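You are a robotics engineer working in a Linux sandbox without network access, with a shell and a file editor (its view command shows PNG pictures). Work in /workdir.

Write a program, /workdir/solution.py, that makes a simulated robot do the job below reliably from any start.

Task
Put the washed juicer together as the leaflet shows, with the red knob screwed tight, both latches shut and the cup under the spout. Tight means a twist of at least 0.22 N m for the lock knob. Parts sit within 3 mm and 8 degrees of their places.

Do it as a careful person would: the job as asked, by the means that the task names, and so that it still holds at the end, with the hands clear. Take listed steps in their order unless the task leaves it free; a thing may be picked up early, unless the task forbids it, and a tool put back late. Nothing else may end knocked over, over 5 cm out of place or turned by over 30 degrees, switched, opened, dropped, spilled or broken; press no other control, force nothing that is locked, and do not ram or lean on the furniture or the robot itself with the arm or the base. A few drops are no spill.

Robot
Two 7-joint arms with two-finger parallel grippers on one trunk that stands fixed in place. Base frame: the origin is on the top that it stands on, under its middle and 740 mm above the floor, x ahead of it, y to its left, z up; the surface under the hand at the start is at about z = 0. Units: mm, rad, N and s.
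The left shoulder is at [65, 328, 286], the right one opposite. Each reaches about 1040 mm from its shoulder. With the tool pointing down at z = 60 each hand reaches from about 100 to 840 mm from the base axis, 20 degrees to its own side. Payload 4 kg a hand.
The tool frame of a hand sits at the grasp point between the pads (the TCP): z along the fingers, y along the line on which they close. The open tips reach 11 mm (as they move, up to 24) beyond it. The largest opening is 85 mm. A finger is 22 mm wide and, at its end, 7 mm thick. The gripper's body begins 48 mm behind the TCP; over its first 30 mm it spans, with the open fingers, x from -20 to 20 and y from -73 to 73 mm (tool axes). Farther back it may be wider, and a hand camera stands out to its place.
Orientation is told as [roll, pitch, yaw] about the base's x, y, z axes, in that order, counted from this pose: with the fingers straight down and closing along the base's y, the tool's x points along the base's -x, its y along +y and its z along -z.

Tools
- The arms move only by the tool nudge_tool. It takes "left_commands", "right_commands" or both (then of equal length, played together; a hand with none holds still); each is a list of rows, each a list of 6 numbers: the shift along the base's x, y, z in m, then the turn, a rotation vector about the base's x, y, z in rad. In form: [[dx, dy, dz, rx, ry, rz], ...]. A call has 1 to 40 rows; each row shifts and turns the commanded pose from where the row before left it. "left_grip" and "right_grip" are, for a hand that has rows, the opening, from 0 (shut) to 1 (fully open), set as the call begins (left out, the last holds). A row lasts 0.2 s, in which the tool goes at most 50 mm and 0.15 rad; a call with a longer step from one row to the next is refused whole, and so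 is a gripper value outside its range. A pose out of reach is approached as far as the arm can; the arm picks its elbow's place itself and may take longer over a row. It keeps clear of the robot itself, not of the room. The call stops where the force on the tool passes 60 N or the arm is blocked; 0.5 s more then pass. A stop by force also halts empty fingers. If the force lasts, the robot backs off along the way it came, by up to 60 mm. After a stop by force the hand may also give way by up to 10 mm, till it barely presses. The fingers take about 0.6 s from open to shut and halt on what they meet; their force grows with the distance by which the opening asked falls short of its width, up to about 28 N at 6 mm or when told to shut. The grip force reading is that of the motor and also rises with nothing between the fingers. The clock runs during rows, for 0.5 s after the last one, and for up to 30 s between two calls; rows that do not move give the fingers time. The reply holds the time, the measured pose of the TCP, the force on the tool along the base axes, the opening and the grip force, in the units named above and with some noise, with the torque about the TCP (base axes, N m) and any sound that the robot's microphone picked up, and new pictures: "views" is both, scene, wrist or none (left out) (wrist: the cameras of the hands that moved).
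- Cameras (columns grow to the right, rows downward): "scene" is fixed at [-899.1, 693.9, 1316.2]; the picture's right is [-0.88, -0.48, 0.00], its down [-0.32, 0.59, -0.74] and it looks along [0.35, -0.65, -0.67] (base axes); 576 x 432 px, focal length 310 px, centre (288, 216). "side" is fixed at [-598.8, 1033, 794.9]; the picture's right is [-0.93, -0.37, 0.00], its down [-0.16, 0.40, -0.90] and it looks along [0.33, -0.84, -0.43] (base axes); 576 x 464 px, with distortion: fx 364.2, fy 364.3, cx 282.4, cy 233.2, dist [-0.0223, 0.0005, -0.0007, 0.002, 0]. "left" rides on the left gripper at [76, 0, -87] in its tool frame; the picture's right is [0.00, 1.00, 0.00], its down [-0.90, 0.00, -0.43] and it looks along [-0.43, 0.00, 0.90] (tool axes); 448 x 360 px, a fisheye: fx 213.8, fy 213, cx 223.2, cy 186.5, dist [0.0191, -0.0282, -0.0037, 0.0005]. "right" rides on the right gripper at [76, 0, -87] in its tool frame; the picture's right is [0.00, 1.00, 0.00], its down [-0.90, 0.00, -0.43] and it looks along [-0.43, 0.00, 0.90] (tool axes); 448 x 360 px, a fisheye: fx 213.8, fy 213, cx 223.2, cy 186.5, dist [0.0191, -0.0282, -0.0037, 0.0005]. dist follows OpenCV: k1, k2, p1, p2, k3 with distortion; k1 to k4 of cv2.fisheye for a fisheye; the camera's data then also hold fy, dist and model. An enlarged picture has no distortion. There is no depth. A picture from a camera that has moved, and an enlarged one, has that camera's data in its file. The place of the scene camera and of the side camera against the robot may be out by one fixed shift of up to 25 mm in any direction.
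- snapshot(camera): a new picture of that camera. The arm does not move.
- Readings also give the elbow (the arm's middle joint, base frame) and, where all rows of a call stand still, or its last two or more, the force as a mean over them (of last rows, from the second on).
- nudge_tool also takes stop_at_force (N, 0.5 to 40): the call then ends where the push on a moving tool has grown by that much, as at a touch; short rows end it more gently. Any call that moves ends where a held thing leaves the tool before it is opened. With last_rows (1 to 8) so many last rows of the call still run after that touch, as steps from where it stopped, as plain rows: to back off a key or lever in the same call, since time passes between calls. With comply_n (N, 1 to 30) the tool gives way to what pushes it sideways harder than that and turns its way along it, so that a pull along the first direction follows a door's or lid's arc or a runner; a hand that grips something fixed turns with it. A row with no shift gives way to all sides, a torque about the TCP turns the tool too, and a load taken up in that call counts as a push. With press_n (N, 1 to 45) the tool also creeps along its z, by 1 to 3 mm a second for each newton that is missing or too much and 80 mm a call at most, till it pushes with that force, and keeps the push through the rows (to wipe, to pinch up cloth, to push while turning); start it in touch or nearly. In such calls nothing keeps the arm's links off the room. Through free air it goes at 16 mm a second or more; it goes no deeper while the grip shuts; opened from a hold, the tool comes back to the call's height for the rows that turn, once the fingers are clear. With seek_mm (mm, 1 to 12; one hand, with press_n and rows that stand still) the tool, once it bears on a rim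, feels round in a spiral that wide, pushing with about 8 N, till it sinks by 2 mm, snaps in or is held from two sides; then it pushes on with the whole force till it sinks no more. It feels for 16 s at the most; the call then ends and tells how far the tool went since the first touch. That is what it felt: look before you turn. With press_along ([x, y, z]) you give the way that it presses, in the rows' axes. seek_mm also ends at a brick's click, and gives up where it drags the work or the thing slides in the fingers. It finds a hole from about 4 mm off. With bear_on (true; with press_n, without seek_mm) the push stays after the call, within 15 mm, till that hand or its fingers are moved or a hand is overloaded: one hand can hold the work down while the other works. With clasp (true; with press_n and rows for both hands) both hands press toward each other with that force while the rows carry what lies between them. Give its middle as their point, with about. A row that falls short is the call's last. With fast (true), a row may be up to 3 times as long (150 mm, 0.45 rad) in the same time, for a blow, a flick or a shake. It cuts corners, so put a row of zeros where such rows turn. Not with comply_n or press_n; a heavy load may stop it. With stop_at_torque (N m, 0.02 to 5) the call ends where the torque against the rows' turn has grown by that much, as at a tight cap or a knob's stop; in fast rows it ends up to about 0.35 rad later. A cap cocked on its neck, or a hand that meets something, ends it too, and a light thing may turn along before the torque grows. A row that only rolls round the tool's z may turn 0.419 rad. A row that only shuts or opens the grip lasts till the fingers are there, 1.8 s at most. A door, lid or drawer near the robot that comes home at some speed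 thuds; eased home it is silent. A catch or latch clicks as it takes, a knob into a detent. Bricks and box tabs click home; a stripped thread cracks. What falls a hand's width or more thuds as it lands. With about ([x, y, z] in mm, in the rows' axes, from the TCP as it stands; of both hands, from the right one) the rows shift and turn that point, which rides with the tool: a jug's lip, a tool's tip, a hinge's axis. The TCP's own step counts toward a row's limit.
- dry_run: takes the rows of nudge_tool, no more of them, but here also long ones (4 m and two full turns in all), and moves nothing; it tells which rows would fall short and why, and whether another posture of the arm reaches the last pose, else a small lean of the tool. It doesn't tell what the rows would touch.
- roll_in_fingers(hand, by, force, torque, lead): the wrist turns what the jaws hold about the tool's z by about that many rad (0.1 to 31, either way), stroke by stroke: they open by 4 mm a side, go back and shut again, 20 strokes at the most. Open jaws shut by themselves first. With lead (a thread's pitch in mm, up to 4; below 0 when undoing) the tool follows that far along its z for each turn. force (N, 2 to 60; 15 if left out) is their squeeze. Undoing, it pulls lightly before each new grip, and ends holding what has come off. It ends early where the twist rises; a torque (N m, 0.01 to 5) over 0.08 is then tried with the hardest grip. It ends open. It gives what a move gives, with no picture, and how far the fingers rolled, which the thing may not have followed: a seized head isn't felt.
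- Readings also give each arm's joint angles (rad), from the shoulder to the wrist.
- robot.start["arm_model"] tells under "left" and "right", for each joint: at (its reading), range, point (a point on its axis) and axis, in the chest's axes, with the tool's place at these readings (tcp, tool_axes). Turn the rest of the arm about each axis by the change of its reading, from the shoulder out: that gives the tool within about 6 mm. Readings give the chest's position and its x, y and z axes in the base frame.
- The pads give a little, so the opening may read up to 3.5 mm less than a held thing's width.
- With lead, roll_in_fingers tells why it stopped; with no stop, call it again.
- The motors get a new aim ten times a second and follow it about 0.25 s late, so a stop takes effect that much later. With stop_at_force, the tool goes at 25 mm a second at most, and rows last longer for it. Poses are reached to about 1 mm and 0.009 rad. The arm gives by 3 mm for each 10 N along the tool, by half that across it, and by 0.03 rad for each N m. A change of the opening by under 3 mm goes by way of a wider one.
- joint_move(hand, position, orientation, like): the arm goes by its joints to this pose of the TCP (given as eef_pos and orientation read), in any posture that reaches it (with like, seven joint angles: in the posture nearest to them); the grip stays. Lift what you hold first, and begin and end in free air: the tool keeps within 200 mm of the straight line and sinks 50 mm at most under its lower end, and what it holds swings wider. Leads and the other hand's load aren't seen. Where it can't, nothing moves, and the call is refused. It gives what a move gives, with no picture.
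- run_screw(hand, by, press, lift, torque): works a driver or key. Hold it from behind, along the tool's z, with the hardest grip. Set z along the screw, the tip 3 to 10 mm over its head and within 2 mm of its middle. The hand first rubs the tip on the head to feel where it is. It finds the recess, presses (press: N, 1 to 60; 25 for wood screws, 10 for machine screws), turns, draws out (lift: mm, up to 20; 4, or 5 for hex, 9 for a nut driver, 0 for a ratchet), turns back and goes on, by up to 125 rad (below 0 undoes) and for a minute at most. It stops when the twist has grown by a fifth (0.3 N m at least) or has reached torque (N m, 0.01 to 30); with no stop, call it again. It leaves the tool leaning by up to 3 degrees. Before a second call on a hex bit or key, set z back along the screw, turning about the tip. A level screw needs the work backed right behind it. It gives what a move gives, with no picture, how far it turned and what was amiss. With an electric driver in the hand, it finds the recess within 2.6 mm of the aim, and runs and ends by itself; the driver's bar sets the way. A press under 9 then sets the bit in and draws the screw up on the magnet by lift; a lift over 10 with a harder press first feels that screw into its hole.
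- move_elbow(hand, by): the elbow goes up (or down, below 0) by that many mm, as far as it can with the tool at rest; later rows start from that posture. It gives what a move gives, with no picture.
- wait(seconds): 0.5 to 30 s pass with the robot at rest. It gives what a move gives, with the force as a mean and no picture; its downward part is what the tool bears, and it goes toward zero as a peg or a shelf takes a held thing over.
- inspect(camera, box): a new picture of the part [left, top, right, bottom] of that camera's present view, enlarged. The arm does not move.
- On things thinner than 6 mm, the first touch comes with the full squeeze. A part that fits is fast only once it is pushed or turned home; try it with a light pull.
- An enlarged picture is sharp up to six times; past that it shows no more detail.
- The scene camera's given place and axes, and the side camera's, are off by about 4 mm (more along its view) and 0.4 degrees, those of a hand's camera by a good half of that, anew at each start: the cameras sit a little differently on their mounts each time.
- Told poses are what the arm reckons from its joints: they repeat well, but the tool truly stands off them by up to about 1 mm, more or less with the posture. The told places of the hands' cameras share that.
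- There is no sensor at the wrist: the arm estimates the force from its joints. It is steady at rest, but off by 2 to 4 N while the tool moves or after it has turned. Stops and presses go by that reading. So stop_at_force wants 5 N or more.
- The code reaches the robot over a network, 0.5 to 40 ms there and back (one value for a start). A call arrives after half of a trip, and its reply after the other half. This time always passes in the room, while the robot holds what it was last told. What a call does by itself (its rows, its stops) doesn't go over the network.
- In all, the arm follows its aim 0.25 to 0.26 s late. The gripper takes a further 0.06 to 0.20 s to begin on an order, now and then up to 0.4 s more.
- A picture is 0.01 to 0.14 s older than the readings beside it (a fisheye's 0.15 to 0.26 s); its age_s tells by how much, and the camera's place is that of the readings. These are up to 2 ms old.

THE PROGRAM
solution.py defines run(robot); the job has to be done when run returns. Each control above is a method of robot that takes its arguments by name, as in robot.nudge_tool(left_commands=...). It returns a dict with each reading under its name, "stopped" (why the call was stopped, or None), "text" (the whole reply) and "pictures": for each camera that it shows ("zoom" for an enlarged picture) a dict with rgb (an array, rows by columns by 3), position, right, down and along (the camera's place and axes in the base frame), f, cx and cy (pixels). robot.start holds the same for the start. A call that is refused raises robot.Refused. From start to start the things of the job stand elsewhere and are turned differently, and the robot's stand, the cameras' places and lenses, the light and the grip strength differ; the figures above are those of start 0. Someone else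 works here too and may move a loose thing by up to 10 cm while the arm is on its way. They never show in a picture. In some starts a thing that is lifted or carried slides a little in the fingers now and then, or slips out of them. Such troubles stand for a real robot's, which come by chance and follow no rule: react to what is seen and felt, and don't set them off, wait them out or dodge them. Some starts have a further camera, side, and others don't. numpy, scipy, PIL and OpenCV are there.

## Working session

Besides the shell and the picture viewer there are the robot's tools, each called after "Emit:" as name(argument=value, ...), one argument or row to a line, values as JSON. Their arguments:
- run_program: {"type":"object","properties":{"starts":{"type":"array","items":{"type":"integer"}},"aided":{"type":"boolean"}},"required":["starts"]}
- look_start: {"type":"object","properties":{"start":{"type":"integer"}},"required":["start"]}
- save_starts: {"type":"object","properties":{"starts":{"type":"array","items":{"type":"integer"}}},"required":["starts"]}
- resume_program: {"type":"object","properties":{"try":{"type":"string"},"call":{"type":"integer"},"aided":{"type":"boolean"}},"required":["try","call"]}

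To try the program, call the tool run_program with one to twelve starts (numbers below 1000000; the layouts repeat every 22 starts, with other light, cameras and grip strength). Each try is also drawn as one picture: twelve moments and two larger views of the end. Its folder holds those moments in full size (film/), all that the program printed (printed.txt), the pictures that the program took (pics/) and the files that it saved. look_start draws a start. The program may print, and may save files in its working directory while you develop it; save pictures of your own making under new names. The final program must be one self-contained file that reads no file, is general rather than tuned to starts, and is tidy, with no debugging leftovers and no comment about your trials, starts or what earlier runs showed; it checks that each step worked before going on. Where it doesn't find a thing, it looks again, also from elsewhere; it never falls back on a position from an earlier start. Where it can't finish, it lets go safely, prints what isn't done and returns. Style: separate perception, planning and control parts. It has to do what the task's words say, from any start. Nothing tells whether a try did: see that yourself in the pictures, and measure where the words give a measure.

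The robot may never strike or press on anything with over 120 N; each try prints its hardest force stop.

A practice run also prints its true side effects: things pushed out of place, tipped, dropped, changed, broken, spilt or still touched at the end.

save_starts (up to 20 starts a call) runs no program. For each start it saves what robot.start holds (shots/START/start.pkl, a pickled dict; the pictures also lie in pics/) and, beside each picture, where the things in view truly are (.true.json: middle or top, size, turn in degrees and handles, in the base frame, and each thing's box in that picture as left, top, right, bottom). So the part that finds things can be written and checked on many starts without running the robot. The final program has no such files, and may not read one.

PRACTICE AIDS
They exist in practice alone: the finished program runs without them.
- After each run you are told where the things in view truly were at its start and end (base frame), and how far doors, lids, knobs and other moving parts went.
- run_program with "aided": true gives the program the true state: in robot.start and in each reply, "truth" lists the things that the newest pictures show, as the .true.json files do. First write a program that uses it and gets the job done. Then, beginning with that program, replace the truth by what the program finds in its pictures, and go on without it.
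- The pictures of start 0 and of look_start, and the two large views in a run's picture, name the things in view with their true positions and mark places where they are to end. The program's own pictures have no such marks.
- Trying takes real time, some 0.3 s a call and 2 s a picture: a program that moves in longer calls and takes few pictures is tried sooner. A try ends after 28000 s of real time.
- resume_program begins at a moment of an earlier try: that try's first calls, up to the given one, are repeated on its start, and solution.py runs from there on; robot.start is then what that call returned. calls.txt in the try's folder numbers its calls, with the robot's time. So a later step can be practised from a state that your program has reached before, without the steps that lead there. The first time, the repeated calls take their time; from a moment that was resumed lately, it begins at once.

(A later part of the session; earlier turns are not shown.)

```bash
cd /workdir; n=$(grep -v "^TRUTH" runs/032_start143/log.txt | grep -n "falls short" | head -1 | cut -d: -f1); grep -v "^TRUTH" runs/032_start143/log.txt | sed -n "$((n-20)),$((n+20))p" | cut -c1-260; tail -30 runs/032_start141/log.txt | grep -v "^TRUTH" | cut -c1-200; cat tools/x9.py tools/hooks.py
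```

```text
      . 232 t482.5 inspect {'camera': 'right', 'box': [179, 120, 269, 210]}  
      . 233 t487.0 joint_move {'hand': 'right', 'position': [406.42, -41.97, 106.91], 'orientation': [0.0, -0.22, 1.36], 'like': [0.59, 0.5, -0.0, 1.96, -0.31, 0.54, -2.11]} p[406.8 -42.2 106.8] F[ 1.7 -1.3 -1.7] T[0.32 0.22 0.09] w85.2/0.1 q[ 0.61  0.5   0.04
      . 234 t488.5 joint_move {'hand': 'right', 'position': [404.75, -41.43, 104.89], 'orientation': [0.0, -0.21, 1.21], 'like': [0.62, 0.5, -0.0, 1.98, -0.25, 0.5, -2.34]} p[405.1 -41.1 104.9] F[ 3.  -1.7 -1.5] T[0.34 0.64 0.21] w85.2/0.1 q[ 0.63  0.5   0.03 
      . 235 t490.7 joint_move {'hand': 'right', 'position': [386.38, -35.98, 82.76], 'orientation': [0.0, -0.1, 1.05], 'like': [1.12, 0.63, 0.6, 1.94, -0.64, 0.66, -2.21]} p[386.1 -36.   82.6] F[ 3.5 -2.5 -3.7] T[0.44 0.53 0.15] w85.2/0.1 q[ 1.13  0.61  0.61  
      . 236 t491.4 nudge_tool {'right_commands': '1rows sum[0.0, 0.0, 0.0, 0.0, 0.0, 0.0]'} p[386.1 -35.9  82.6] F[ 3.5 -2.4 -3.6] T[0.44 0.5  0.2 ] w85.2/0.0 q[ 1.13  0.61  0.61  1.96 -0.63  0.66 -2.22] {"right joints allow a turn about the tool's z of": [1.2
      . 237 t491.4 inspect {'camera': 'right', 'box': [167, 128, 279, 240]}  
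[237 t491 c130] examined lock knob #26 at[390.26 -29.46   0.  ] s0.88 n1120 err[ 1.26 -0.46  0.  ] yaw0.0 tilt0.0/0 age0 4
[237 t491 c131] DONE lock knob #26 at[390.26 -29.46   0.  ] s0.00 n0 err[ 1.26 -0.46  0.  ] yaw0.0 tilt0.0/0 age0 plan True
      . 238 t503.7 joint_move {'hand': 'right', 'position': [161.16, 281.66, 124.77], 'orientation': [0.0, -0.17, 2.62], 'like': [1.32, 0.86, -0.0, 1.15, -0.19, 1.1, -1.76]} p[161.3 281.7 125.1] F[ 1.1  0.1 -2.4] T[0.02 0.45 0.06] w85.2/0.1 q[ 1.32  0.86  0.01
      . 239 t504.9 nudge_tool {'right_commands': '1rows sum[0.0, 0.0, 0.0, 0.0, 0.0, 0.0]', 'right_grip': 0.47} p[161.  281.6 124.9] F[ 1.   0.8 -1.5] T[-0.19  0.22  0.03] w40.3/0.0 q[ 1.32  0.86  0.01  1.14 -0.2   1.1  -1.75] {"right joints allow a turn about
      . 240 t504.9 inspect {'camera': 'right', 'box': [89, 32, 357, 308]}  
[240 t505 c131] revisit seal collar #26 at[234.6  188.47   0.  ] s0.88 n218 err[ 0.6   0.47 -0.5 ] yaw0.0 tilt0.0/0 age0
      . 241 t504.9 inspect {'camera': 'right', 'box': [182, 121, 262, 200]}  
[241 t505 c131] sight coupling #27 at[145.25 292.53  -0.96] s0.82 n531 err[ 0.23  0.55 -0.96] yaw0.1 tilt0.2/0 age0
      . 242 t506.6 nudge_tool {'right_commands': '4rows sum[-9.31, 7.47, -57.23, 0.0, -0.0, 0.24]'} p[152.  289.4  67.6] F[0.3 1.4 1.2] T[-0.32  0.21  0.03] w40.3/0.0 q[ 1.31  0.96 -0.05  1.12 -0.15  1.05 -1.54] {"right joints allow a turn about the tool's z o
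      . 243 t506.6 inspect {'camera': 'right', 'box': [178, 140, 264, 226]}  
[243 t507 c131] sight coupling #28 at[145.06 292.47  -0.93] s0.85 n594 err[ 0.03  0.48 -0.93] yaw0.1 tilt0.2/0 age0
      . 244 t508.6 nudge_tool {'right_commands': '9rows sum[-6.24, 2.87, -37.32, -0.01, -0.0, 0.0]', 'stop_at_force': 10} p[148.7 290.4  48.7] F[-0.6 -0.1 -0.1] T[ 0.15 -0.15  0.1 ] w40.3/0.1 q[ 1.32  0.99 -0.05  1.13 -0.16  1.01 -1.54] {'right hand out of rea
      . 245 t509.6 nudge_tool {'right_commands': '5rows sum[-2.94, 1.87, -18.42, -0.01, -0.0, 0.0]', 'stop_at_force': 10} p[148.7 290.4  49. ] F[-0.2 -0.2 -0.2] T[-0.01 -0.03  0.08] w40.3/0.1 q[ 1.32  0.99 -0.05  1.13 -0.16  1.01 -1.54] {'right hand out of rea
      . 246 t510.5 nudge_tool {'right_commands': '5rows sum[-2.94, 1.87, -18.72, -0.01, 0.0, 0.0]', 'stop_at_force': 10} p[148.7 290.4  48.9] F[0.  0.2 0.1] T[0.   0.   0.03] w40.3/0.1 q[ 1.32  0.99 -0.05  1.13 -0.16  1.01 -1.54] {'right hand out of reach, app
[246 t510 c131] MISHAP the right hand falls short of its aim
      . 247 t511.4 nudge_tool {'right_commands': '1rows sum[0.0, 0.0, 0.0, 0.0, 0.0, 0.0]', 'right_grip': 0.59} p[148.7 290.4  48.8] F[-0.2  0.  -0.6] T[-0.1  -0.06 -0.03] w50.4/0.1 q[ 1.32  0.99 -0.05  1.13 -0.15  1.01 -1.54] {"right joints allow a turn about
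      . 248 t512.8 nudge_tool {'right_commands': '4rows sum[1.0, -0.31, 25.91, 0.0, 0.0, 0.0]'} p[149.8 289.9  75.2] F[ 2.1  0.3 -3.5] T[-0.05  0.45 -0.18] w50.4/0.1 q[ 1.32  0.95 -0.05  1.11 -0.15  1.06 -1.54] {"right joints allow a turn about the tool's z of
      . 249 t513.9 nudge_tool {'right_commands': '3rows sum[-0.1, 0.19, 44.51, -0.0, 0.0, 0.0]'} p[149.6 290.2 119.7] F[ 0.8  0.8 -4.5] T[-0.05  0.19 -0.25] w50.4/0.1 q[ 1.32  0.91 -0.04  1.05 -0.15  1.18 -1.56] {"right joints allow a turn about the tool's z o
      . 250 t517.4 joint_move {'hand': 'right', 'position': [391.86, -206.45, 223.82], 'orientation': [0.0, -0.1, 1.85], 'like': [0.27, 0.21, -0.0, 1.92, -0.12, 1.02, -1.5]} p[ 392.1 -206.5  224. ] F[ 2.  -0.4 -3.4] T[ 0.22  0.33 -0.17] w50.4/0.0 q[ 0.29  0.2 
      . 251 t521.9 joint_move {'hand': 'right', 'position': [179.72, -690.61, 380.0], 'orientation': [0.0, 0.0, 0.32], 'like': [-1.25, 0.16, -0.0, 1.45, -0.0, 1.53, -1.57]} p[ 179.2 -690.6  379.7] F[ 5.9 -1.7 -5.3] T[ 0.31  0.85 -0.03] w50.4/0.1 q[-1.17  0.15 
      . 252 t524.6 joint_move {'hand': 'left', 'position': [290.0, 450.4, 400.0], 'orientation': [0.0, 0.0, 1.57], 'like': [-0.48, -0.13, 0.0, 1.68, 0.0, 1.59, 2.05]} p[290.2 450.5 399.7] F[-0.8  0.  -0.5] T[0.21 0.   0.08] w40.1/0.0 q[-0.49 -0.13 -0.01  1.68 
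      . 253 t525.7 nudge_tool {'left_commands': '1rows sum[0.0, 0.0, 0.0, 0.0, 0.0, 0.0]', 'left_grip': 1.0} p[290.2 450.6 399.7] F[-0.9  0.1 -0.5] T[ 0.11 -0.07  0.02] w85.2/0.1 q[-0.5  -0.13 -0.01  1.68  0.    1.59  2.06] {"left joints allow a turn about the
      . 254 t526.5 nudge_tool {'left_commands': '1rows sum[0.0, 0.0, 0.0, 0.0, 0.0, 0.0]'} p[290.2 450.7 399.7] F[-0.9 -0.1 -0.6] T[0.14 0.   0.  ] w85.2/0.0 q[-0.5  -0.13 -0.01  1.68  0.    1.59  2.06] {"left joints allow a turn about the tool's z of": [1.047
      . 255 t526.5 inspect {'camera': 'left', 'box': [213, 46, 373, 206]}  
      . 256 t526.5 inspect {'camera': 'left', 'box': [76, 45, 237, 206]}  
      . 257 t530.2 joint_move {'hand': 'left', 'position': [290.0, 200.4, 400.0], 'orientation': [0.0, 0.0, 1.57], 'like': [0.51, -0.12, -0.0, 1.67, 0.0, 1.59, 1.06]} p[290.  200.6 399.9] F[ 0.9  1.  -0.9] T[-0.08  0.26  0.11] w85.2/0.0 q[ 0.42 -0.12 -0.07  1.
      . 258 t530.9 nudge_tool {'left_commands': '1rows sum[0.0, 0.0, 0.0, 0.0, 0.0, 0.0]'} p[290.  200.7 399.9] F[ 0.9  0.9 -0.9] T[-0.12  0.21  0.06] w85.2/0.1 q[ 0.42 -0.12 -0.07  1.67 -0.01  1.59  1.08] {"left joints allow a turn about the tool's z of": [2.
      . 259 t530.9 inspect {'camera': 'left', 'box': [213, 46, 373, 206]}  
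      . 260 t530.9 inspect {'camera': 'left', 'box': [76, 45, 237, 206]}  
[260 t531 c132] revisit pulp drawer #28 at[605.97 110.64   0.  ] s0.70 n287 err[-0.42 -0.68 -0.  ] yaw0.6 tilt0.0/0 age0
[260 t531 c132] revisit spout tip #28 at[114.83  92.7    0.  ] s0.69 n51 err[ 0.83 -1.3  -0.5 ] yaw-0.4 tilt0.0/0 age0
[260 t531 c132] revisit seal collar #28 at[234.19 187.03   0.  ] s0.80 n121 err[ 0.19 -0.97 -0.5 ] yaw0.0 tilt0.0/0 age0
[260 t531 c132] revisit coupling #28 at[146.01 291.1    0.  ] s0.78 n205 err[ 1.01 -0.9  -0.  ] yaw-1.2 tilt0.0/0 age0
[260 t531 c133] revisit basket #28 at[492.95  19.17   0.  ] s0.86 n311 err[ 0.95 -0.83 -0.  ] yaw-0.0 tilt0.0/0 age0
[260 t531 c133] revisit lock knob #28 at[390.08 -29.51   0.  ] s0.74 n67 err[ 1.08 -0.51  0.  ] yaw0.0 tilt0.0/0 age0
      . 357 t854.7 joint_move {'hand': 'right', 'position': [180.05, -690.69, 380.0], 'orientation': [0.0, 0.0, 0.32], 'like': [-1.25, 0.16, -0.0, 1.45, -0.0, 1.53, -1.57]} p[ 179.5 -690.3  380.4] F[0
      . 358 t859.8 joint_move {'hand': 'left', 'position': [309.28, 186.35, 379.5], 'orientation': [0.13, 0.0, 2.18], 'like': [0.4, -0.02, -0.0, 1.65, -0.11, 1.58, 0.56]} p[309.1 186.4 379.3] F[-0.3 -
      . 359 t863.8 joint_move {'hand': 'left', 'position': [106.11, -161.39, 138.53], 'orientation': [0.2, 0.0, 1.83], 'like': [1.35, 0.6, -0.0, 1.62, -0.25, 0.92, 0.11]} p[ 106.  -161.4  138.4] F[ 1.
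      . 360 t865.1 nudge_tool {'left_commands': '1rows sum[0.0, 0.0, 0.0, 0.0, 0.0, 0.0]', 'left_grip': 0.31} p[ 105.7 -161.3  138.2] F[ 0.9 -0.5  1. ] T[ 0.21  0.44 -0.03] w26.8/0.1 q[ 1.36  0.6   0.
Traceback (most recent call last):
  File "solution.py", line 2868, in dev_run
    DEV.job=job=Job(robot); body(job)
                            ~~~~^^^^^
  File "solution.py", line 2906, in body
    try: job.achieve(step)
         ~~~~~~~~~~~^^^^^^
  File "solution.py", line 2743, in achieve
    if step():
       ~~~~^^
  File "solution.py", line 2896, in step
    r=drop(job,part)
  File "solution.py", line 2883, in drop
    if not job.take(part,P[0]): return False
           ~~~~~~~~^^^^^^^^^^^
  File "solution.py", line 2427, in take
    lookout.look_round(hand, part)
    ~~~~~~~~~~~~~~~~~~^^^^^^^^^^^^
  File "solution.py", line 2281, in look_round
    if other is not part and gap(scene.pose(other), scene.pose(part))[0] < 170 + other.radius]
                             ~~~^^^^^^^^^^^^^^^^^^^^^^^^^^^^^^^^^^^^^
  File "solution.py", line 94, in gap
    return np.linalg.norm(a[:3, 3] - b[:3, 3]), np.linalg.norm(rotvec(a[:3, :3] @ b[:3, :3].T))
                          ~^^^^^^^
TypeError: 'NoneType' object is not subscriptable
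# practice only: drops parts on purpose and recovers them, without assembling
_s=start_number(); RNG=np.random.default_rng(_s); TRIES_PER_STEP=8
LIST=[(DRAWER,CUP,DRAWER)[_s%3],(TIP,TIP,PUSHER,KNOB)[_s%4],(KNOB,CUP,DISH,COUPLING,PUSHER)[_s%5],(COLLAR,DISH,BASKET,DRAWER,KNOB,COUPLING,CUP)[_s%7]]
def truth_of(part): return DEV.truth[TRUE_NAME[part.name][0]]
def drop(job,part):
    sc=job.scene; P=[p for _,p in Handling(sc,part,sc.pose(part)).picks(6) if p.grasp.fits]
    if not P: note('NO PICK',part); return None
    if not job.take(part,P[0]): return False
    hand=job.arms.busy; to=unit((sc.pose(MOTOR)[:3,3]-hand.tool[:3,3])*(1,1,0)); at=(hand.tool@hand.load.pose)[:3,3]
    hand.follow([shift(z=RNG.uniform(10,70))@hand.tool],20); hand.load=None
    hand.nudge(rows_along([hand.tool,shift(*to*60+UP*50)@hand.tool],RNG.uniform(15,30),.1)[:4],min(85,hand.width+(25 if part is not BASKET else 6))); hand.nudge([STILL]*8)
    hand.robot.snapshot(camera=hand.name); hand.robot.snapshot(camera='scene')
    t=truth_of(part); note('DROP',part,'from',at,'to',t['centre'],'tilt',t['tilt'],'age',DEV.calls-t['call'])
    return True
def body(job):
    sc=job.scene; job.achieve(job.get_ready)
    for part in LIST:
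        state={'dropped':False}
        def step():
            if not state['dropped']:
                r=drop(job,part)
                if r is None: return True
                if not r: return False
                state['dropped']=True; raise Mishap('dropped')
            if part in job.lookout.upset: job.lookout.examine(part)
            if is_upright(sc.pose(part)):
                note('DONE',part,Finding(sc.pose(part),0,0),'plan',bool(Handling(sc,part,sc.pose(part)).picks(1))); return True
            move=plan_step(sc,part,job.failed[part]); plan=plan_clearing(sc,part) if move is None else (part,move)
            if plan is None: raise Lost('no plan')
            job.carry_out(*plan); return False
        try: job.achieve(step)
        except Lost as e:
            t=truth_of(part); note('FAILED',part,e,t['centre'],t['tilt'])
            try: job.free_hand()
            except Mishap: pass
            if sc.pose(part) is None: sc.put(part,upright(*t['centre'][:2]))
            sc.assembly.append(part.name) if False else None
        if DEV.clock>1150: break
def run(robot): dev_run(robot,body)
# ---- dev hooks
import sys, time, pickle, json, glob, traceback, re, resource
cv2.setNumThreads(1)
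np.set_printoptions(precision=2, suppress=True, linewidth=200)
NAMES={'juicer motor unit':(MOTOR,(-28,36.5)),'juice bowl':(BOWL,(-18,40)),'pulp drawer':(DRAWER,(0,13)),'tasting cup':(CUP,(0,0)),'lock knob':(KNOB,(0,0)),'drive coupling':(COUPLING,(0,0)),'mesh basket':(BASKET,(0,0)),'food pusher':(PUSHER,(0,0)),'seal collar':(COLLAR,(0,0)),'feed dish':(DISH,(0,0)),'spout tip':(TIP,(0,0)),'juicer cover':(COVER,(0,40))}
TRUE_NAME={p.name:(n,o) for n,(p,o) in NAMES.items()}
class DEV: truth={}; log=None; calls=0; clock=0; n=0; job=None
class Proxy:
    def __init__(s,r):
        s._r=r; s.start=dict(r.start); s.Refused=r.Refused; s._see(r.start)
        if 'left' not in (s.start.get('pictures') or {}) or 'right' not in s.start['pictures']:
            s.start['pictures']={h:r.snapshot(camera=h)['pictures'][h] for h in HANDS}
            old=pickle.load(open(f'/workdir/shots/{start_number()%22}/start.pkl','rb'))
            for k in old:
                if k not in s.start: s.start[k]=old[k]; print('lacks',k)
    def _see(s,r):
        for t in r.get('truth',[]): DEV.truth[t['name']]=dict(t,call=DEV.calls)
        DEV.clock=r.get('clock',DEV.clock)
    def __getattr__(s,n):
        def f(**k):
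            a={x:(f'{len(v)}rows sum{np.round(np.sum(v,0)*[1e3,1e3,1e3,1,1,1],2).tolist()}' if x.endswith('commands') else np.round(v,2).tolist() if not isinstance(v,str) else v) for x,v in k.items()}
            try: r=getattr(s._r,n)(**k)
            except s.Refused as e:
                DEV.calls+=1; DEV.log.write(f'      . {DEV.calls} {n} {a} REFUSED {e}\n'); raise
            DEV.calls+=1; s._see(r)
            h=k.get('hand') or ('left' if 'left_commands' in k else 'right')
            extra={x:v for x,v in r.items() if x not in('text','pictures','truth','clock') and not x.startswith(('left_','right_','chest')) and v is not None}
            rd='' if h+'_eef_pos' not in r else f"p{np.array(r[h+'_eef_pos'])} F{np.array(r[h+'_contact_force'])} T{np.array(r[h+'_ft_torque'])} w{r[h+'_width']}/{r[h+'_grip_force']} q{np.array(r[h+'_joint angles'])}"
            if n=='inspect': extra=''
            DEV.log.write(f'      . {DEV.calls} t{DEV.clock} {n} {a} {rd} {extra}\n'); DEV.log.flush()
            return r
        return f
def true_err(part,pose):
    n,off=TRUE_NAME.get(part.name,(0,0)); t=DEV.truth.get(n)
    if t is None: return ''
    c=apply(pose,(-off[0],-off[1],t['size'][2]/2)); y=wrap(yaw_of(pose)-math.radians(t['yaw']),part.period) if part.period else 0
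    return f"err{c-t['centre']} yaw{math.degrees(y):.1f} tilt{math.degrees(tilt_of(pose)):.1f}/{t['tilt']} age{DEV.calls-t['call']}"
def note(*w):
    if w[0]=='revisit' and not w[2].points: return
    out=[]; part=None
    for x in w:
        if isinstance(x,Part): part=x; out.append(x.name)
        elif isinstance(x,Finding) and x.pose is None: out.append('-')
        elif isinstance(x,Finding): out.append(f"#{DEV.n} at{x.pose[:3,3]} s{x.score:.2f} n{x.points} {true_err(part,x.pose) if part else ''}")
        elif isinstance(x,float): out.append(f'{x:.3f}')
        else: out.append(str(x).replace('\n',' '))
    DEV.log.write(f'[{DEV.calls} t{DEV.clock:.0f} c{time.process_time():.0f}] '+' '.join(out)+'\n'); DEV.log.flush()
def overlay(v,shape,pose,others):
    im=v.rgb.copy(); t=Trace(v,shape,pose,others)
    if len(t):
        for p,s in zip(t.drawn(pose)[1],t.support(pose)): im[int(round(p[1])),int(round(p[0]))]=(0,255,255) if s>.5 else (255,0,255)
    return im
def pack(v): return dict(png=cv2.imencode('.png',v.rgb)[1],f=v.f,cx=v.centre[0],cy=v.centre[1],told=v.told,mount=v.mount.copy(),blockers=v.blockers.astype(np.float32))
_locate=locate
def locate(views,shape,pose,span,swing,loose,others=None,about=None,enough=SURE):
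    r=_locate(views,shape,pose,span,swing,loose,others,about,enough)
    if sys._getframe(2).f_code.co_name in('<listcomp>','recognise','weighed') or sys._getframe(1).f_code.co_name=='locate_held': return r
    return keep(r,views,shape,pose,others,span,swing,loose,about)
_held=locate_held
def locate_held(view,part,pose,tool): return keep(_held(view,part,pose,tool),[view],part.shape,pose,None,about=tool)
_seated=locate_seated
def locate_seated(views,part,seat,others): return keep(_seated(views,part,seat,others),views,part.shape,seat,others)
_scrutinise=scrutinise
def scrutinise(views,part,pose,others):
    r=keep(_scrutinise(views,part,pose,others),views,part.shape,pose,others); return r
_scan=Lookout.scan
def scan(self,st):
    V=_scan(self,st); pickle.dump(dict(views=[pack(v) for v in V],truth=DEV.truth,things={n:p for n,(s,p) in self.scene.things.items()},assembly=self.scene.assembly),open(f'scan{DEV.calls:04d}.pkl','wb')); return V
Lookout.scan=scan
def keep(r,views,shape,pose,others,span=0,swing=0,loose=None,about=None):
    DEV.n+=1
    os.makedirs('fits',exist_ok=True)
    name=[p.name for p in PARTS+(MOTOR,) if p.shape is shape]
    pickle.dump(dict(views=[pack(v) for v in views],shape=name[0] if name else vars(shape),pose=pose,span=span,swing=swing,loose=loose,others=None if others is None else others.astype(np.float32),about=about,result=tuple(r),truth=DEV.truth,
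        caller=sys._getframe(1).f_code.co_name,things={n:p for n,(s,p) in DEV.job.scene.things.items()},tools={n:(h.tool,h.width) for n,h in DEV.job.arms.hands.items()}),open(f'fits/{DEV.n:03d}.pkl','wb'))
    for k,v in enumerate(views): cv2.imwrite(f'fits/{DEV.n:03d}{"abcdefgh"[k%8]}.png',overlay(v,shape,r.pose,others)[...,::-1])
    return r
def tpose(t,off=(0,0)): return upright(*t['centre'][:2],0,math.radians(t['yaw']))@shift(*off)
def saved_truth(s):
    T={}
    for f in glob.glob(f'/workdir/shots/{s}/pics/*.true.json'):
        for t in json.load(open(f))['things']: T[t['name']]=t
    return T
def start_number(): return int(os.getcwd().split('start')[-1].split('_')[0])
def report():
    T=DEV.truth
    if 'juicer motor unit' not in T: return
    DEV.log.write('TRUTH '+json.dumps(T)+'\n')
def dev_run(robot,body):
    DEV.log=open('log.txt','w'); robot=Proxy(robot); t0=time.time()
    try:
        DEV.job=job=Job(robot); body(job)
    except Exception as e:
        DEV.log.write(traceback.format_exc()); print('EXC',repr(e)[:150])
    try: report()
    except Exception as e: print('report',repr(e))
    print(f'clock {DEV.clock:.0f} real {time.time()-t0:.0f} cpu {time.process_time():.0f} mem {resource.getrusage(0).ru_maxrss>>10}')
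```

```bash
cd /workdir; grep -h "out of reach" runs/032_start143/log.txt | head -3 | cut -c200-900; echo; grep -h "out of reach" runs/032_start136/log.txt | sed -n '1p;7p;12p' | cut -c1-900; echo; for f in runs/0[123]*/log.txt; do c=$(grep -c "out of reach" $f); [ $c -gt 0 ] && echo $f $c $(grep -c "falls short" $f); done; grep -n "ARM_FOOT\|^MAST" src/*.py | cut -c1-250
```

```text
  0.99 -0.05  1.13 -0.16  1.01 -1.54] {'right hand out of reach, approached as far as the arm can': "row 6 (row 6: the arm would meet the robot's body; short by 5.0 mm and 0.0 rad)", "right joints allow a turn about the tool's z of": [0.175, 0.0]}
  0.99 -0.05  1.13 -0.16  1.01 -1.54] {'right hand out of reach, approached as far as the arm can': "row 2 (row 2: the arm would meet the robot's body; short by 5.0 mm and 0.0 rad)", "right joints allow a turn about the tool's z of": [0.175, 0.0]}
-0.05  1.13 -0.16  1.01 -1.54] {'right hand out of reach, approached as far as the arm can': "row 2 (row 2: the arm would meet the robot's body; short by 5.0 mm and 0.0 rad)", "right joints allow a turn about the tool's z of": [0.175, 0.0]}

      . 217 t465.5 nudge_tool {'right_commands': '7rows sum[-77.57, -85.89, -33.45, 0.0, -0.02, 0.58]'} p[-107.2   67.4  189.1] F[ 2.1  0.4 -2.2] T[ 0.07  0.41 -0.03] w85.2/0.1 q[ 1.32  0.97 -1.49  1.67  1.02  1.58 -2.81] {'right hand out of reach, approached as far as the arm can': "row 7 (row 7: the arm would meet the robot's body; short by 11.0 mm and 0.052 rad)", "right joints allow a turn about the tool's z of": [0.0, -4.538]}
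      . 252 t522.1 nudge_tool {'left_commands': '4rows sum[23.71, 47.94, 0.86, 0.01, -0.02, -0.0]'} p[-143.9  -42.3  173.4] F[ 0.7 -1.6  0.7] T[0.37 0.08 0.14] w85.2/0.1 q[ 2.91  1.16  1.76  1.72 -1.    1.68 -1.48] {'left hand out of reach, approached as far as the arm can': "row 1 (row 1: the arm would meet the robot's body; short by 9.0 mm and 0.0 rad)", "left joints allow a turn about the tool's z of": [4.538, -1.745]}
      . 258 t527.0 nudge_tool {'left_commands': '5rows sum[67.35, -66.48, 33.3, -0.0, 0.02, -0.29]'} p[-144.7  -42.7  178. ] F[ 2.9 -0.7  0. ] T[0.26 0.41 0.03] w85.2/0.0 q[ 2.91  1.15  1.77  1.71 -0.99  1.68 -1.48] {'left hand out of reach, approached as far as the arm can': "row 1 (row 1: the arm would meet the robot's body; short by 13.0 mm and 0.035 rad)", "left joints allow a turn about the tool's z of": [4.538, 0.0]}

runs/014_start0/log.txt 4 0
runs/014_start21/log.txt 4 0
runs/025_start105/log.txt 4 0
runs/032_start136/log.txt 221 20
runs/032_start139/log.txt 1 0
runs/032_start143/log.txt 24 8
src/c_models.py:55:MAST = (Shape.lathe([(51, 0), (51, 62)]) + Shape.box((-110, 72), (-28, 28), (60, 107))
src/c_models.py:57:ARM_FOOT = Shape.lathe([(48, 0), (48, 200), (62, 250), (62, 345)]) + Shape.box((-72, 0), (-38, 38), (0, 95))
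src/f_planning.py:10:MAST_BALLS = np.array([(0, 0, z, 20) for z in range(120, 800, 30)] + [(30, 0, 900, 95)], float)
src/f_planning.py:150:        self.things.update({f"{hand} foot": (ARM_FOOT, shift(*arm.shoulder[:2])) for hand, arm in arms.items()})
src/f_planning.py:227:                clouds.append(apply(pose, shape.skin(spacing if shape not in (LEAFLET.shape, MAST, ARM_FOOT) else 8.0)))
```

```bash
cd /workdir; grep -v "^      \." runs/032_start143/log.txt | grep -v "^TRUTH" | grep -v revisit | tail -32 | cut -c1-200; echo; grep -v "^      \." runs/032_start136/log.txt | grep -v "^TRUTH" | grep -v revisit | sed -n '/DROP cup/,$p' | cut -c1-220 | head -70
```

```text
[291 t590 c137] sight coupling #31 at[145.51 292.29  -0.92] s0.81 n524 err[ 0.49  0.3  -0.92] yaw0.1 tilt0.2/0 age0
[293 t592 c137] sight coupling #32 at[145.28 293.04   0.14] s0.89 n593 err[0.25 1.02 0.14] yaw0.1 tilt0.2/0 age0
[297 t596 c137] MISHAP the right hand falls short of its aim
[316 t631 c139] sight coupling #33 at[145.12 292.3   -0.88] s0.82 n527 err[ 0.09  0.3  -0.88] yaw0.2 tilt0.2/0 age0
[318 t633 c140] sight coupling #34 at[145.51 292.84   0.17] s0.87 n592 err[0.48 0.83 0.17] yaw0.0 tilt0.3/0 age0
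[322 t638 c140] MISHAP the right hand falls short of its aim
[341 t673 c142] sight coupling #35 at[145.31 292.27  -0.99] s0.81 n526 err[ 0.29  0.28 -0.99] yaw0.2 tilt0.2/0 age0
[343 t674 c142] sight coupling #36 at[145.28 293.5    0.78] s0.88 n592 err[0.24 1.49 0.78] yaw0.1 tilt0.3/0 age0
[347 t679 c142] MISHAP the right hand falls short of its aim
[366 t714 c144] sight coupling #37 at[145.38 292.22  -0.81] s0.81 n524 err[ 0.36  0.23 -0.81] yaw0.0 tilt0.1/0 age0
[368 t716 c145] sight coupling #38 at[144.79 292.93  -0.63] s0.88 n587 err[-0.25  0.93 -0.63] yaw0.1 tilt0.3/0 age0
[372 t720 c145] MISHAP the right hand falls short of its aim
[391 t755 c147] sight coupling #39 at[145.27 292.33  -0.88] s0.81 n528 err[ 0.25  0.33 -0.88] yaw0.0 tilt0.2/0 age0
[393 t756 c147] sight coupling #40 at[145.24 292.45  -0.34] s0.89 n595 err[ 0.21  0.45 -0.34] yaw0.1 tilt0.2/0 age0
[397 t761 c147] MISHAP the right hand falls short of its aim
[416 t796 c149] sight coupling #41 at[145.19 292.47  -0.84] s0.80 n531 err[ 0.17  0.47 -0.84] yaw0.2 tilt0.2/0 age0
[418 t798 c149] sight coupling #42 at[145.21 291.86  -0.74] s0.87 n592 err[ 0.18 -0.14 -0.74] yaw0.1 tilt0.3/0 age0
[421 t802 c149] MISHAP the right hand falls short of its aim
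[421 t802 c149] FAILED coupling too many tries failed [145.0, 292.0, 8.0] 0
[428 t809 c150] sight pulp drawer #43 at[607.11 110.29   0.72] s0.70 n699 err[ 0.67 -0.9   0.75] yaw0.5 tilt0.2/0 age0
[430 t810 c150] sight pulp drawer #44 at[606.55 110.43  -0.15] s0.69 n682 err[ 0.15 -0.81 -0.13] yaw0.5 tilt0.1/0 age0
[432 t814 c150] shut 2.900 2.500 20.700
[434 t816 c151] load pulp drawer #45 at[607.   109.81  93.98] s0.65 n515 err[ 0.57 -0.37  0.02] yaw-0.2 tilt0.3/0 age0 slid [ 0.15 -0.03  0.35] [-0.15  0.22 -0.16] 2.900
[439 t822 c151] DROP pulp drawer from [607.   109.81  93.98] to [671.0, 3.0, 40.0] tilt 90 age 0
[439 t822 c151] MISHAP dropped
[452 t841 c153] found at seat pulp drawer #45 at[ 356.48 -274.32    9.7 ] s0.34 n60 err[-317.   -290.08    8.7 ] yaw-66.0 tilt0.0/90 age0
[452 t841 c155] before pulp drawer #45 at[682.88  -1.05   0.  ] s0.57 n457 err[-0.7  -0.78 -1.  ] yaw-159.5 tilt0.0/90 age0 #45 at[683.66   3.03   0.  ] s0.16 n308 err[-0.24  1.6  -1.  ] yaw-151.9 til
[452 t841 c156] found pulp drawer #45 at[682.88  -1.05   0.  ] s0.57 n457 err[-0.7  -0.78 -1.  ] yaw-159.5 tilt0.0/90 age0 0.000
[452 t841 c158] before pulp drawer #45 at[694.96  36.87  39.45] s0.85 n383 err[ 0.5   0.11 -0.55] yaw-161.4 tilt90.0/90 age0 #45 at[701.64  37.42  39.45] s0.12 n316 err[ 6.93  0.83 -0.55] yaw-161.8 ti
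[452 t841 c158] found pulp drawer #45 at[694.96  36.87  39.45] s0.85 n383 err[ 0.5   0.11 -0.55] yaw-161.4 tilt90.0/90 age0 1.571
[465 t872 c179] examined pulp drawer #46 at[694.83  38.2   39.45] s0.69 n1848 err[ 0.73  1.2  -0.55] yaw-160.8 tilt90.0/90 age0 4
[465 t872 c179] FAILED pulp drawer no plan [671.0, 3.0, 40.0] 90

[68 t133 c36] DROP cup from [ 146.29 -204.85   93.96] to [102.0, -201.0, 25.0] tilt 86 age 0
[68 t133 c36] MISHAP dropped
[81 t157 c39] before cup #4 at[ 381.62 -372.72    0.  ] s0.60 n116 err[ 279.62 -171.72   15.  ] yaw0.0 tilt0.0/86 age0 #4 at[ 384.05 -369.85    0.  ] s0.42 n276 err[ 282.05 -168.85   15.  ] yaw0.0 tilt0.0/86 age0
[81 t157 c42] found cup #4 at[ 381.62 -372.72    0.  ] s0.60 n116 err[ 279.62 -171.72   15.  ] yaw0.0 tilt0.0/86 age0 0.000
[81 t157 c43] found cup #4 at[ 115.97 -165.18   23.01] s0.74 n286 err[ 0.74 -1.77  1.5 ] yaw0.0 tilt85.0/86 age0 1.484
[93 t182 c45] calibrated right motor unit #5 at[ 385.08 -266.36   -0.03] s0.82 n0 err[-0.05 -1.13  0.04] yaw0.3 tilt0.1/0 age0 [-1.29  0.22 -2.72] [0.17 0.08 0.01]
[108 t209 c56] examined cup #6 at[ 115.65 -164.13   23.01] s0.69 n1545 err[ 0.44 -0.72  1.5 ] yaw0.0 tilt85.0/86 age0 4
[108 t209 c58] plan cup left 71.500 [ 0.  0. 95.] [-12.51   0.    12.91] [ 1.   -0.    0.09] 47.500 [array([ 0.,  0., 70.])] 71.400 False
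[115 t236 c58] sight cup #7 at[ 115.41 -163.53   22.57] s0.75 n446 err[-0.08 -0.11 -0.1 ] yaw0.0 tilt86.7/86 age0
[117 t238 c59] sight cup #8 at[ 116.23 -164.14   23.11] s0.87 n517 err[ 0.73 -0.68  1.1 ] yaw0.0 tilt85.7/86 age0
[120 t243 c59] shut 47.200 47.500 13.600
[122 t244 c59] load cup #9 at[ 116.6  -163.32  117.53] s0.68 n467 err[-0.07  1.14 -1.42] yaw0.0 tilt87.1/86 age0 slid [-0.18  0.32  0.69] [-0.25 -1.75  0.2 ] 46.800
[125 t252 c60] load cup #10 at[484.27   3.61 412.77] s0.71 n469 err[ 0.11 -0.64 -0.66] yaw0.0 tilt59.0/59 age0 slid [-0.    0.39  0.8 ] [-0.28 -1.6   0.29] 46.800
[130 t266 c61] shut 55.200 55.400 12.800
[135 t276 c62] load cup #11 at[485.58   1.18 415.03] s0.20 n618 err[109.15 121.7  361.05] yaw0.0 tilt60.0/126 age0 slid [ 2.22  0.55 -2.48] [ 0.85  0.52 -0.09] 55.200
[135 t276 c62] MISHAP the cup cannot be made out in the fingers
[137 t281 c63] load cup #12 at[458.96  49.95  76.53] s0.19 n619 err[ 93.4  199.98  42.33] yaw0.0 tilt5.8/126 age0 slid [ 1.77  0.01 -5.88] [0.08 5.95 0.15] 52.400
[143 t293 c63] sight cup #13 at[441.6   41.22   0.05] s0.14 n648 err[ 79.7  193.2  -33.95] yaw0.0 tilt0.1/126 age0
[143 t293 c63] MISHAP the cup is not where it was
[157 t313 c67] found cup - 0.000
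[157 t313 c69] before cup #13 at[ 311.1  -137.39   23.01] s0.61 n175 err[-15.73  -4.12 -47.5 ] yaw0.0 tilt85.0/126 age0 #13 at[ 311.44 -143.09   23.01] s0.27 n363 err[-11.9   -0.78 -47.5 ] yaw0.0 tilt85.0/126 age0
[157 t313 c71] found cup #13 at[ 311.1  -137.39   23.01] s0.61 n175 err[-15.73  -4.12 -47.5 ] yaw0.0 tilt85.0/126 age0 1.484
[157 t313 c72] before cup #13 at[ 21.17 -20.89  80.67] s0.53 n123 err[-340.83  131.11  -33.33] yaw0.0 tilt180.0/126 age0 #13 at[30.95 -9.45 80.67] s0.30 n336 err[-331.05  142.55  -33.33] yaw0.0 tilt180.0/126 age0
[157 t313 c74] found cup #13 at[ 21.17 -20.89  80.67] s0.53 n123 err[-340.83  131.11  -33.33] yaw0.0 tilt180.0/126 age0 3.142
[193 t366 c84] found cup - 0.000
[193 t366 c89] before cup #13 at[ 202.53 -791.68   23.01] s0.63 n228 err[-159.44 -599.83  -47.5 ] yaw0.0 tilt85.0/126 age0 #13 at[ 202.66 -791.45   23.01] s0.60 n230 err[-159.69 -599.61  -47.5 ] yaw0.0 tilt85.0/126 age0
[193 t366 c90] before cup #13 at[ 258.91 -791.04   23.01] s0.55 n269 err[-103.18 -599.19  -47.5 ] yaw0.0 tilt85.0/126 age0 #13 at[ 259.69 -790.7    23.01] s0.53 n223 err[-102.61 -598.86  -47.5 ] yaw0.0 tilt85.0/126 age0
[193 t366 c93] found cup - 1.484
[193 t366 c94] before cup #13 at[ 15.32 -23.12  80.67] s0.56 n224 err[-346.68  128.88  -33.33] yaw0.0 tilt180.0/126 age0 #13 at[ 19.48 -28.1   80.67] s0.27 n268 err[-342.52  123.9   -33.33] yaw0.0 tilt180.0/126 age0
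[193 t366 c97] found cup #13 at[ 15.32 -23.12  80.67] s0.56 n224 err[-346.68  128.88  -33.33] yaw0.0 tilt180.0/126 age0 3.142
[197 t397 c100] berth 12
[202 t415 c105] examined cup #14 at[99.34 91.47 23.01] s0.25 n83 err[-289.24  213.79  -47.5 ] yaw0.0 tilt85.0/126 age0 2
[202 t415 c105] MISHAP the cup is not where it seemed to be
[214 t443 c111] found cup - 0.000
[214 t443 c113] before cup #14 at[-98.74 -26.18  23.01] s0.64 n117 err[-461.31  165.67  -47.5 ] yaw0.0 tilt85.0/126 age0 #14 at[-111.38  -33.77   23.01] s0.29 n132 err[-460.66  155.99  -47.5 ] yaw0.0 tilt85.0/126 age0
[214 t443 c115] found cup #14 at[-98.74 -26.18  23.01] s0.64 n117 err[-461.31  165.67  -47.5 ] yaw0.0 tilt85.0/126 age0 1.484
[214 t443 c119] found cup - 3.142
[215 t460 c120] by rows 3
[216 t462 c120] by rows 3
[217 t466 c120] by rows 3
[221 t468 c120] MISHAP the right hand falls short of its aim
[245 t506 c123] by rows 20
[250 t515 c124] by rows 20
[254 t524 c124] MISHAP the left hand falls short of its aim
[257 t526 c124] by rows 3
[258 t527 c124] by rows 3
[259 t528 c124] by rows 3
[260 t529 c124] by rows 3
[261 t529 c124] by rows 3
[262 t530 c124] by rows 3
[263 t531 c124] by rows 3
[267 t534 c125] MISHAP the left hand falls short of its aim
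[270 t536 c125] by rows 3
[271 t537 c125] by rows 3
[272 t538 c125] by rows 3
[273 t539 c125] by rows 3
[274 t539 c125] by rows 3
[275 t540 c125] by rows 3
[276 t541 c125] by rows 3
[280 t544 c125] MISHAP the left hand falls short of its aim
[280 t544 c125] FAILED cup too many tries failed [362.0, -152.0, 74.0] 126
[283 t546 c125] by rows 3
[285 t548 c125] by rows 17
[290 t555 c125] MISHAP the left hand falls short of its aim
[293 t558 c125] by rows 3
[294 t559 c125] by rows 3
[295 t559 c126] by rows 3
[296 t560 c126] by rows 3
[297 t561 c126] by rows 3
[298 t562 c126] by rows 3
```

```bash
cd /workdir; grep -v "^TRUTH" runs/032_start136/log.txt | grep "^      \. 1[23][0-9] " | sed -n '6,17p' | cut -c1-330; for s in 138 141; do echo == $s; grep -v "^      \." runs/032_start$s/log.txt | grep -v "^TRUTH" | grep -v revisit | sed -n '/DROP pulp/,/FAILED/p' | cut -c1-230 | head -30; ls runs/032_start$s/*.pkl; done; cat tools/rs.py tools/scanv.py
```

```text
      . 125 t251.9 inspect {'camera': 'left', 'box': [134, 100, 316, 282]}  
      . 126 t258.8 joint_move {'hand': 'right', 'position': [424.06, -129.23, 500.24], 'orientation': [-1.02, 0.17, 2.82], 'like': [-0.16, -0.13, -0.0, 1.84, -1.05, 1.27, 0.19]} p[ 423.9 -129.3  499.9] F[2.8 1.9 7.1] T[-0.55  0.31  0.35] w85.2/0.1 q[-0.17 -0.13 -0.    1.84 -1.05  1.28  0.19] {}
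      . 127 t259.7 nudge_tool {'right_commands': '1rows sum[0.0, 0.0, 0.0, 0.0, 0.0, 0.0]', 'right_grip': 0.84} p[ 423.9 -129.4  499.9] F[2.6 1.8 7.3] T[-0.6   0.29  0.33] w71.2/0.2 q[-0.17 -0.13 -0.    1.84 -1.05  1.28  0.19] {"right joints allow a turn about the tool's z of": [3.142, -2.793]}
      . 128 t262.4 nudge_tool {'right_commands': '6rows sum[19.63, 43.13, -27.95, 0.0, 0.0, 0.0]', 'stop_at_force': 10} p[444.2 -86.3 472.5] F[-0.4  0.5 -2. ] T[ 0.01  0.01 -0.05] w71.2/0.1 q[-0.1  -0.07 -0.1   1.88 -1.09  1.09  0.2 ] {"right joints allow a turn about the tool's z of": [3.142, -2.793]}
      . 129 t264.8 nudge_tool {'right_commands': '9rows sum[11.72, 27.37, -18.55, 0.0, 0.0, 0.0]', 'stop_at_force': 10} p[455.8 -58.9 453.9] F[-0.4 -1.9  0.5] T[-0.07 -0.09  0.11] w71.2/0.0 q[-0.05 -0.02 -0.15  1.9  -1.12  0.98  0.22] {"right joints allow a turn about the tool's z of": [3.142, -2.793]}
      . 130 t266.1 nudge_tool {'right_commands': '1rows sum[0.0, 0.0, 0.0, 0.0, 0.0, 0.0]', 'right_grip': 0.62} p[455.5 -58.9 453.9] F[-0.6 -2.5  0.8] T[ 0.05 -0.14  0.17] w55.2/12.8 q[-0.05 -0.03 -0.15  1.9  -1.12  0.98  0.22] {"right joints allow a turn about the tool's z of": [3.142, -2.793]}
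      . 131 t268.4 nudge_tool {'left_commands': '1rows sum[0.0, 0.0, 0.0, 0.0, 0.0, 0.0]', 'left_grip': 0.7} p[480.4   0.7 430.4] F[-0.6 -1.7 -0.7] T[ 0.22 -0.16  0.26] w60.5/0.1 q[ 0.3   0.35  0.01  1.25 -0.68  1.42  1.72] {'stopped': 'stopped in row 1 (right hand): the held thing left the tool; the commanded pose is now the me
      . 132 t270.5 nudge_tool {'left_commands': '7rows sum[5.29, 56.66, 69.73, 0.0, 0.0, 0.0]'} p[486.1  57.1 500.1] F[-1.  -1.6 -1.8] T[ 0.04 -0.13  0.23] w60.5/0.1 q[ 0.18  0.34  0.02  1.04 -0.69  1.67  1.68] {"left joints allow a turn about the tool's z of": [1.396, -4.887]}
      . 133 t274.6 joint_move {'hand': 'left', 'position': [225.01, 574.85, 398.02], 'orientation': [-0.03, 0.1, 2.58], 'like': [-1.08, -0.06, 0.0, 1.63, -0.1, 1.55, 1.65]} p[224.4 575.1 397.7] F[ 1.6 -0.5  1. ] T[ 0.45  0.19 -0.04] w60.5/0.0 q[-1.   -0.07  0.08  1.64 -0.1   1.55  1.65] {}
      . 134 t275.9 joint_move {'hand': 'left', 'position': [179.59, 690.64, 380.0], 'orientation': [0.0, 0.0, 2.82], 'like': [-1.25, 0.16, 0.0, 1.45, 0.0, 1.53, 1.57]} p[179.4 691.7 379.7] F[ 1.3 -1.2  2.1] T[0.41 0.13 0.07] w60.5/0.0 q[-1.23  0.16  0.04  1.45 -0.01  1.54  1.59] {}
      . 135 t275.9 inspect {'camera': 'right', 'box': [158, 145, 295, 283]}  
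      . 136 t280.8 joint_move {'hand': 'right', 'position': [450.0, 45.0, 150.06], 'orientation': [0.0, 0.0, -2.62], 'like': [0.77, 0.68, 0.0, 1.39, 0.0, 1.06, -0.24]} p[450.3  45.1 150.3] F[-4.8  1.7  0.3] T[-0.23 -0.74  0.15] w52.4/0.0 q[ 0.76  0.69 -0.01  1.39  0.01  1.07 -0.25] {}
== 138
[64 t126 c37] DROP pulp drawer from [  96.74 -655.53   95.3 ] to [207.0, -743.0, 49.0] tilt 90 age 0
[64 t126 c37] MISHAP dropped
[75 t136 c39] found at seat pulp drawer #4 at[ 291.4  -360.55    9.7 ] s0.22 n166 err[ 71.5  384.08  -0.3 ] yaw62.8 tilt0.0/90 age0
[75 t136 c41] found pulp drawer - 0.000
[75 t136 c48] found pulp drawer - 1.571
[75 t136 c54] found pulp drawer - 3.142
[75 t136 c65] found pulp drawer - 1.571
[75 t136 c70] found pulp drawer - 1.571
[75 t136 c73] found pulp drawer - 0.995
[75 t136 c76] found pulp drawer - 2.409
[110 t206 c81] found at seat pulp drawer #4 at[ 291.99 -364.03    9.7 ] s0.27 n550 err[ 71.99 379.4   -0.3 ] yaw68.1 tilt0.0/90 age0
[110 t206 c86] found pulp drawer - 0.000
[110 t206 c95] found pulp drawer - 1.571
[110 t206 c105] found pulp drawer - 3.142
[110 t206 c127] found pulp drawer - 1.571
[110 t206 c138] found pulp drawer - 1.571
[110 t206 c144] found pulp drawer - 0.995
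[110 t206 c150] found pulp drawer - 2.409
[146 t316 c158] found at seat pulp drawer #4 at[ 284.99 -368.46    9.7 ] s0.24 n1032 err[ 65.13 376.44  -0.3 ] yaw61.6 tilt0.0/90 age0
[146 t316 c169] found pulp drawer - 0.000
[146 t316 c185] found pulp drawer - 1.571
[146 t316 c200] found pulp drawer - 3.142
[146 t316 c235] found pulp drawer - 1.571
[146 t316 c256] found pulp drawer - 1.571
[146 t316 c266] found pulp drawer - 0.995
[146 t316 c272] found pulp drawer - 2.409
[172 t386 c280] found at seat pulp drawer #4 at[ 285.08 -368.57    9.7 ] s0.24 n1302 err[ 65.21 376.31  -0.3 ] yaw61.7 tilt0.0/90 age0
[172 t386 c291] found pulp drawer - 0.000
[172 t386 c308] found pulp drawer - 1.571
[172 t386 c328] found pulp drawer - 3.142
runs/032_start138/scan0037.pkl
runs/032_start138/scan0075.pkl
runs/032_start138/scan0110.pkl
runs/032_start138/scan0146.pkl
runs/032_start138/scan0172.pkl
runs/032_start138/scan0203.pkl
runs/032_start138/scan0315.pkl
runs/032_start138/scan0410.pkl
== 141
[69 t129 c33] DROP pulp drawer from [ 143.78 -486.69   82.95] to [221.0, -395.0, 41.0] tilt 90 age 0
[69 t129 c33] MISHAP dropped
[81 t143 c35] found at seat pulp drawer #4 at[ 245.98 -152.62    9.7 ] s0.16 n92 err[ 11.99 242.95   7.7 ] yaw156.5 tilt0.0/90 age0
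[81 t143 c38] found pulp drawer - 0.000
[81 t143 c44] found pulp drawer - 1.571
[81 t143 c50] found pulp drawer - 3.142
[81 t143 c61] found pulp drawer - 1.571
[81 t143 c68] found pulp drawer - 1.571
[81 t143 c70] found pulp drawer - 0.995
[81 t143 c74] found pulp drawer - 2.409
[116 t213 c79] found at seat pulp drawer #4 at[ 248.12 -148.33    9.7 ] s0.16 n323 err[ 14.14 247.29   7.7 ] yaw156.3 tilt0.0/90 age0
[116 t213 c86] found pulp drawer - 0.000
[116 t213 c98] found pulp drawer - 1.571
[116 t213 c108] found pulp drawer - 3.142
[116 t213 c127] found pulp drawer - 1.571
[116 t213 c138] found pulp drawer - 1.571
[116 t213 c146] found pulp drawer - 0.995
[116 t213 c154] found pulp drawer - 2.409
[152 t325 c161] found at seat pulp drawer #4 at[ 235.71 -153.88    9.7 ] s0.24 n606 err[  1.73 241.89   7.7 ] yaw155.6 tilt0.0/90 age0
[152 t325 c170] found pulp drawer - 0.000
[152 t325 c194] found pulp drawer - 1.571
[152 t325 c215] found pulp drawer - 3.142
[152 t325 c254] found pulp drawer - 1.571
[152 t325 c274] found pulp drawer - 1.571
[152 t325 c285] found pulp drawer - 0.995
[152 t325 c295] found pulp drawer - 2.409
[178 t394 c303] found at seat pulp drawer #4 at[ 236.12 -153.46    9.7 ] s0.24 n797 err[  2.14 242.32   7.7 ] yaw155.6 tilt0.0/90 age0
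[178 t394 c316] found pulp drawer - 0.000
[178 t394 c337] found pulp drawer - 1.571
[178 t394 c371] found pulp drawer - 3.142
runs/032_start141/scan0037.pkl
runs/032_start141/scan0081.pkl
runs/032_start141/scan0116.pkl
runs/032_start141/scan0152.pkl
runs/032_start141/scan0178.pkl
runs/032_start141/scan0211.pkl
runs/032_start141/scan0256.pkl
runs/032_start141/scan0291.pkl
runs/032_start141/scan0327.pkl
runs/032_start141/scan0353.pkl
"""re-run the search offline: rs.py run scan,scan part"""
from p6 import *
import i_looking as IL
from i_looking import *
def note(*w):
    print('  ',*[x.name if isinstance(x,Part) else ('-' if x.pose is None else f'at{apply(x.pose,PART.middle)} tilt{math.degrees(tilt_of(x.pose)):.0f} s{x.score:.2f} n{x.points}') if isinstance(x,Finding) else x for x in w],flush=True)
IL.note=note
def setup(run,scans,part):
    global PART; PART=part
    s=int(run.split('start')[-1]); V=[]
    for n in scans:
        D=pickle.load(open(f'/workdir/runs/{run}/scan{n:04d}.pkl','rb')); V+=[unpack(d) for d in D['views']]
    sc=scene_of(s%22); old=scene_from(D['things'],part); sc.things=old.things; sc.assembly=D['assembly']; sc.take(part)
    L=Lookout(type('A',(),dict(scene=sc))()); T=D['truth'][[k for k,v in NAMES.items() if v[0] is part][0]]
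    return L,V,T,D
if __name__=='__main__':
    part=eval(sys.argv[3]); L,V,T,D=setup(sys.argv[1],eval(sys.argv[2]+','),part); print(T['centre'],T['tilt'],T['yaw'],len(V))
    t0=time.time(); L.seek_part(L.overview(V),part,0.49); print(time.time()-t0)
"""scanv.py cols scale run:scan:idx,idx ... -> view/a.png"""
from sc import *
from tile import tile
F=[]
for a in sys.argv[3:]:
    r,n,ix=a.split(':'); D=pickle.load(open(f'/workdir/runs/{r}/scan{int(n):04d}.pkl','rb'))
    for i in (range(len(D['views'])) if not ix else map(int,ix.split(','))):
        f=f'/tmp/{r}_{n}_{i}.png'; cv2.imwrite(f,unpack(D['views'][i]).rgb[...,::-1]); F.append(f)
tile(F,'/workdir/view/a.png',int(sys.argv[1]),float(sys.argv[2]))
```

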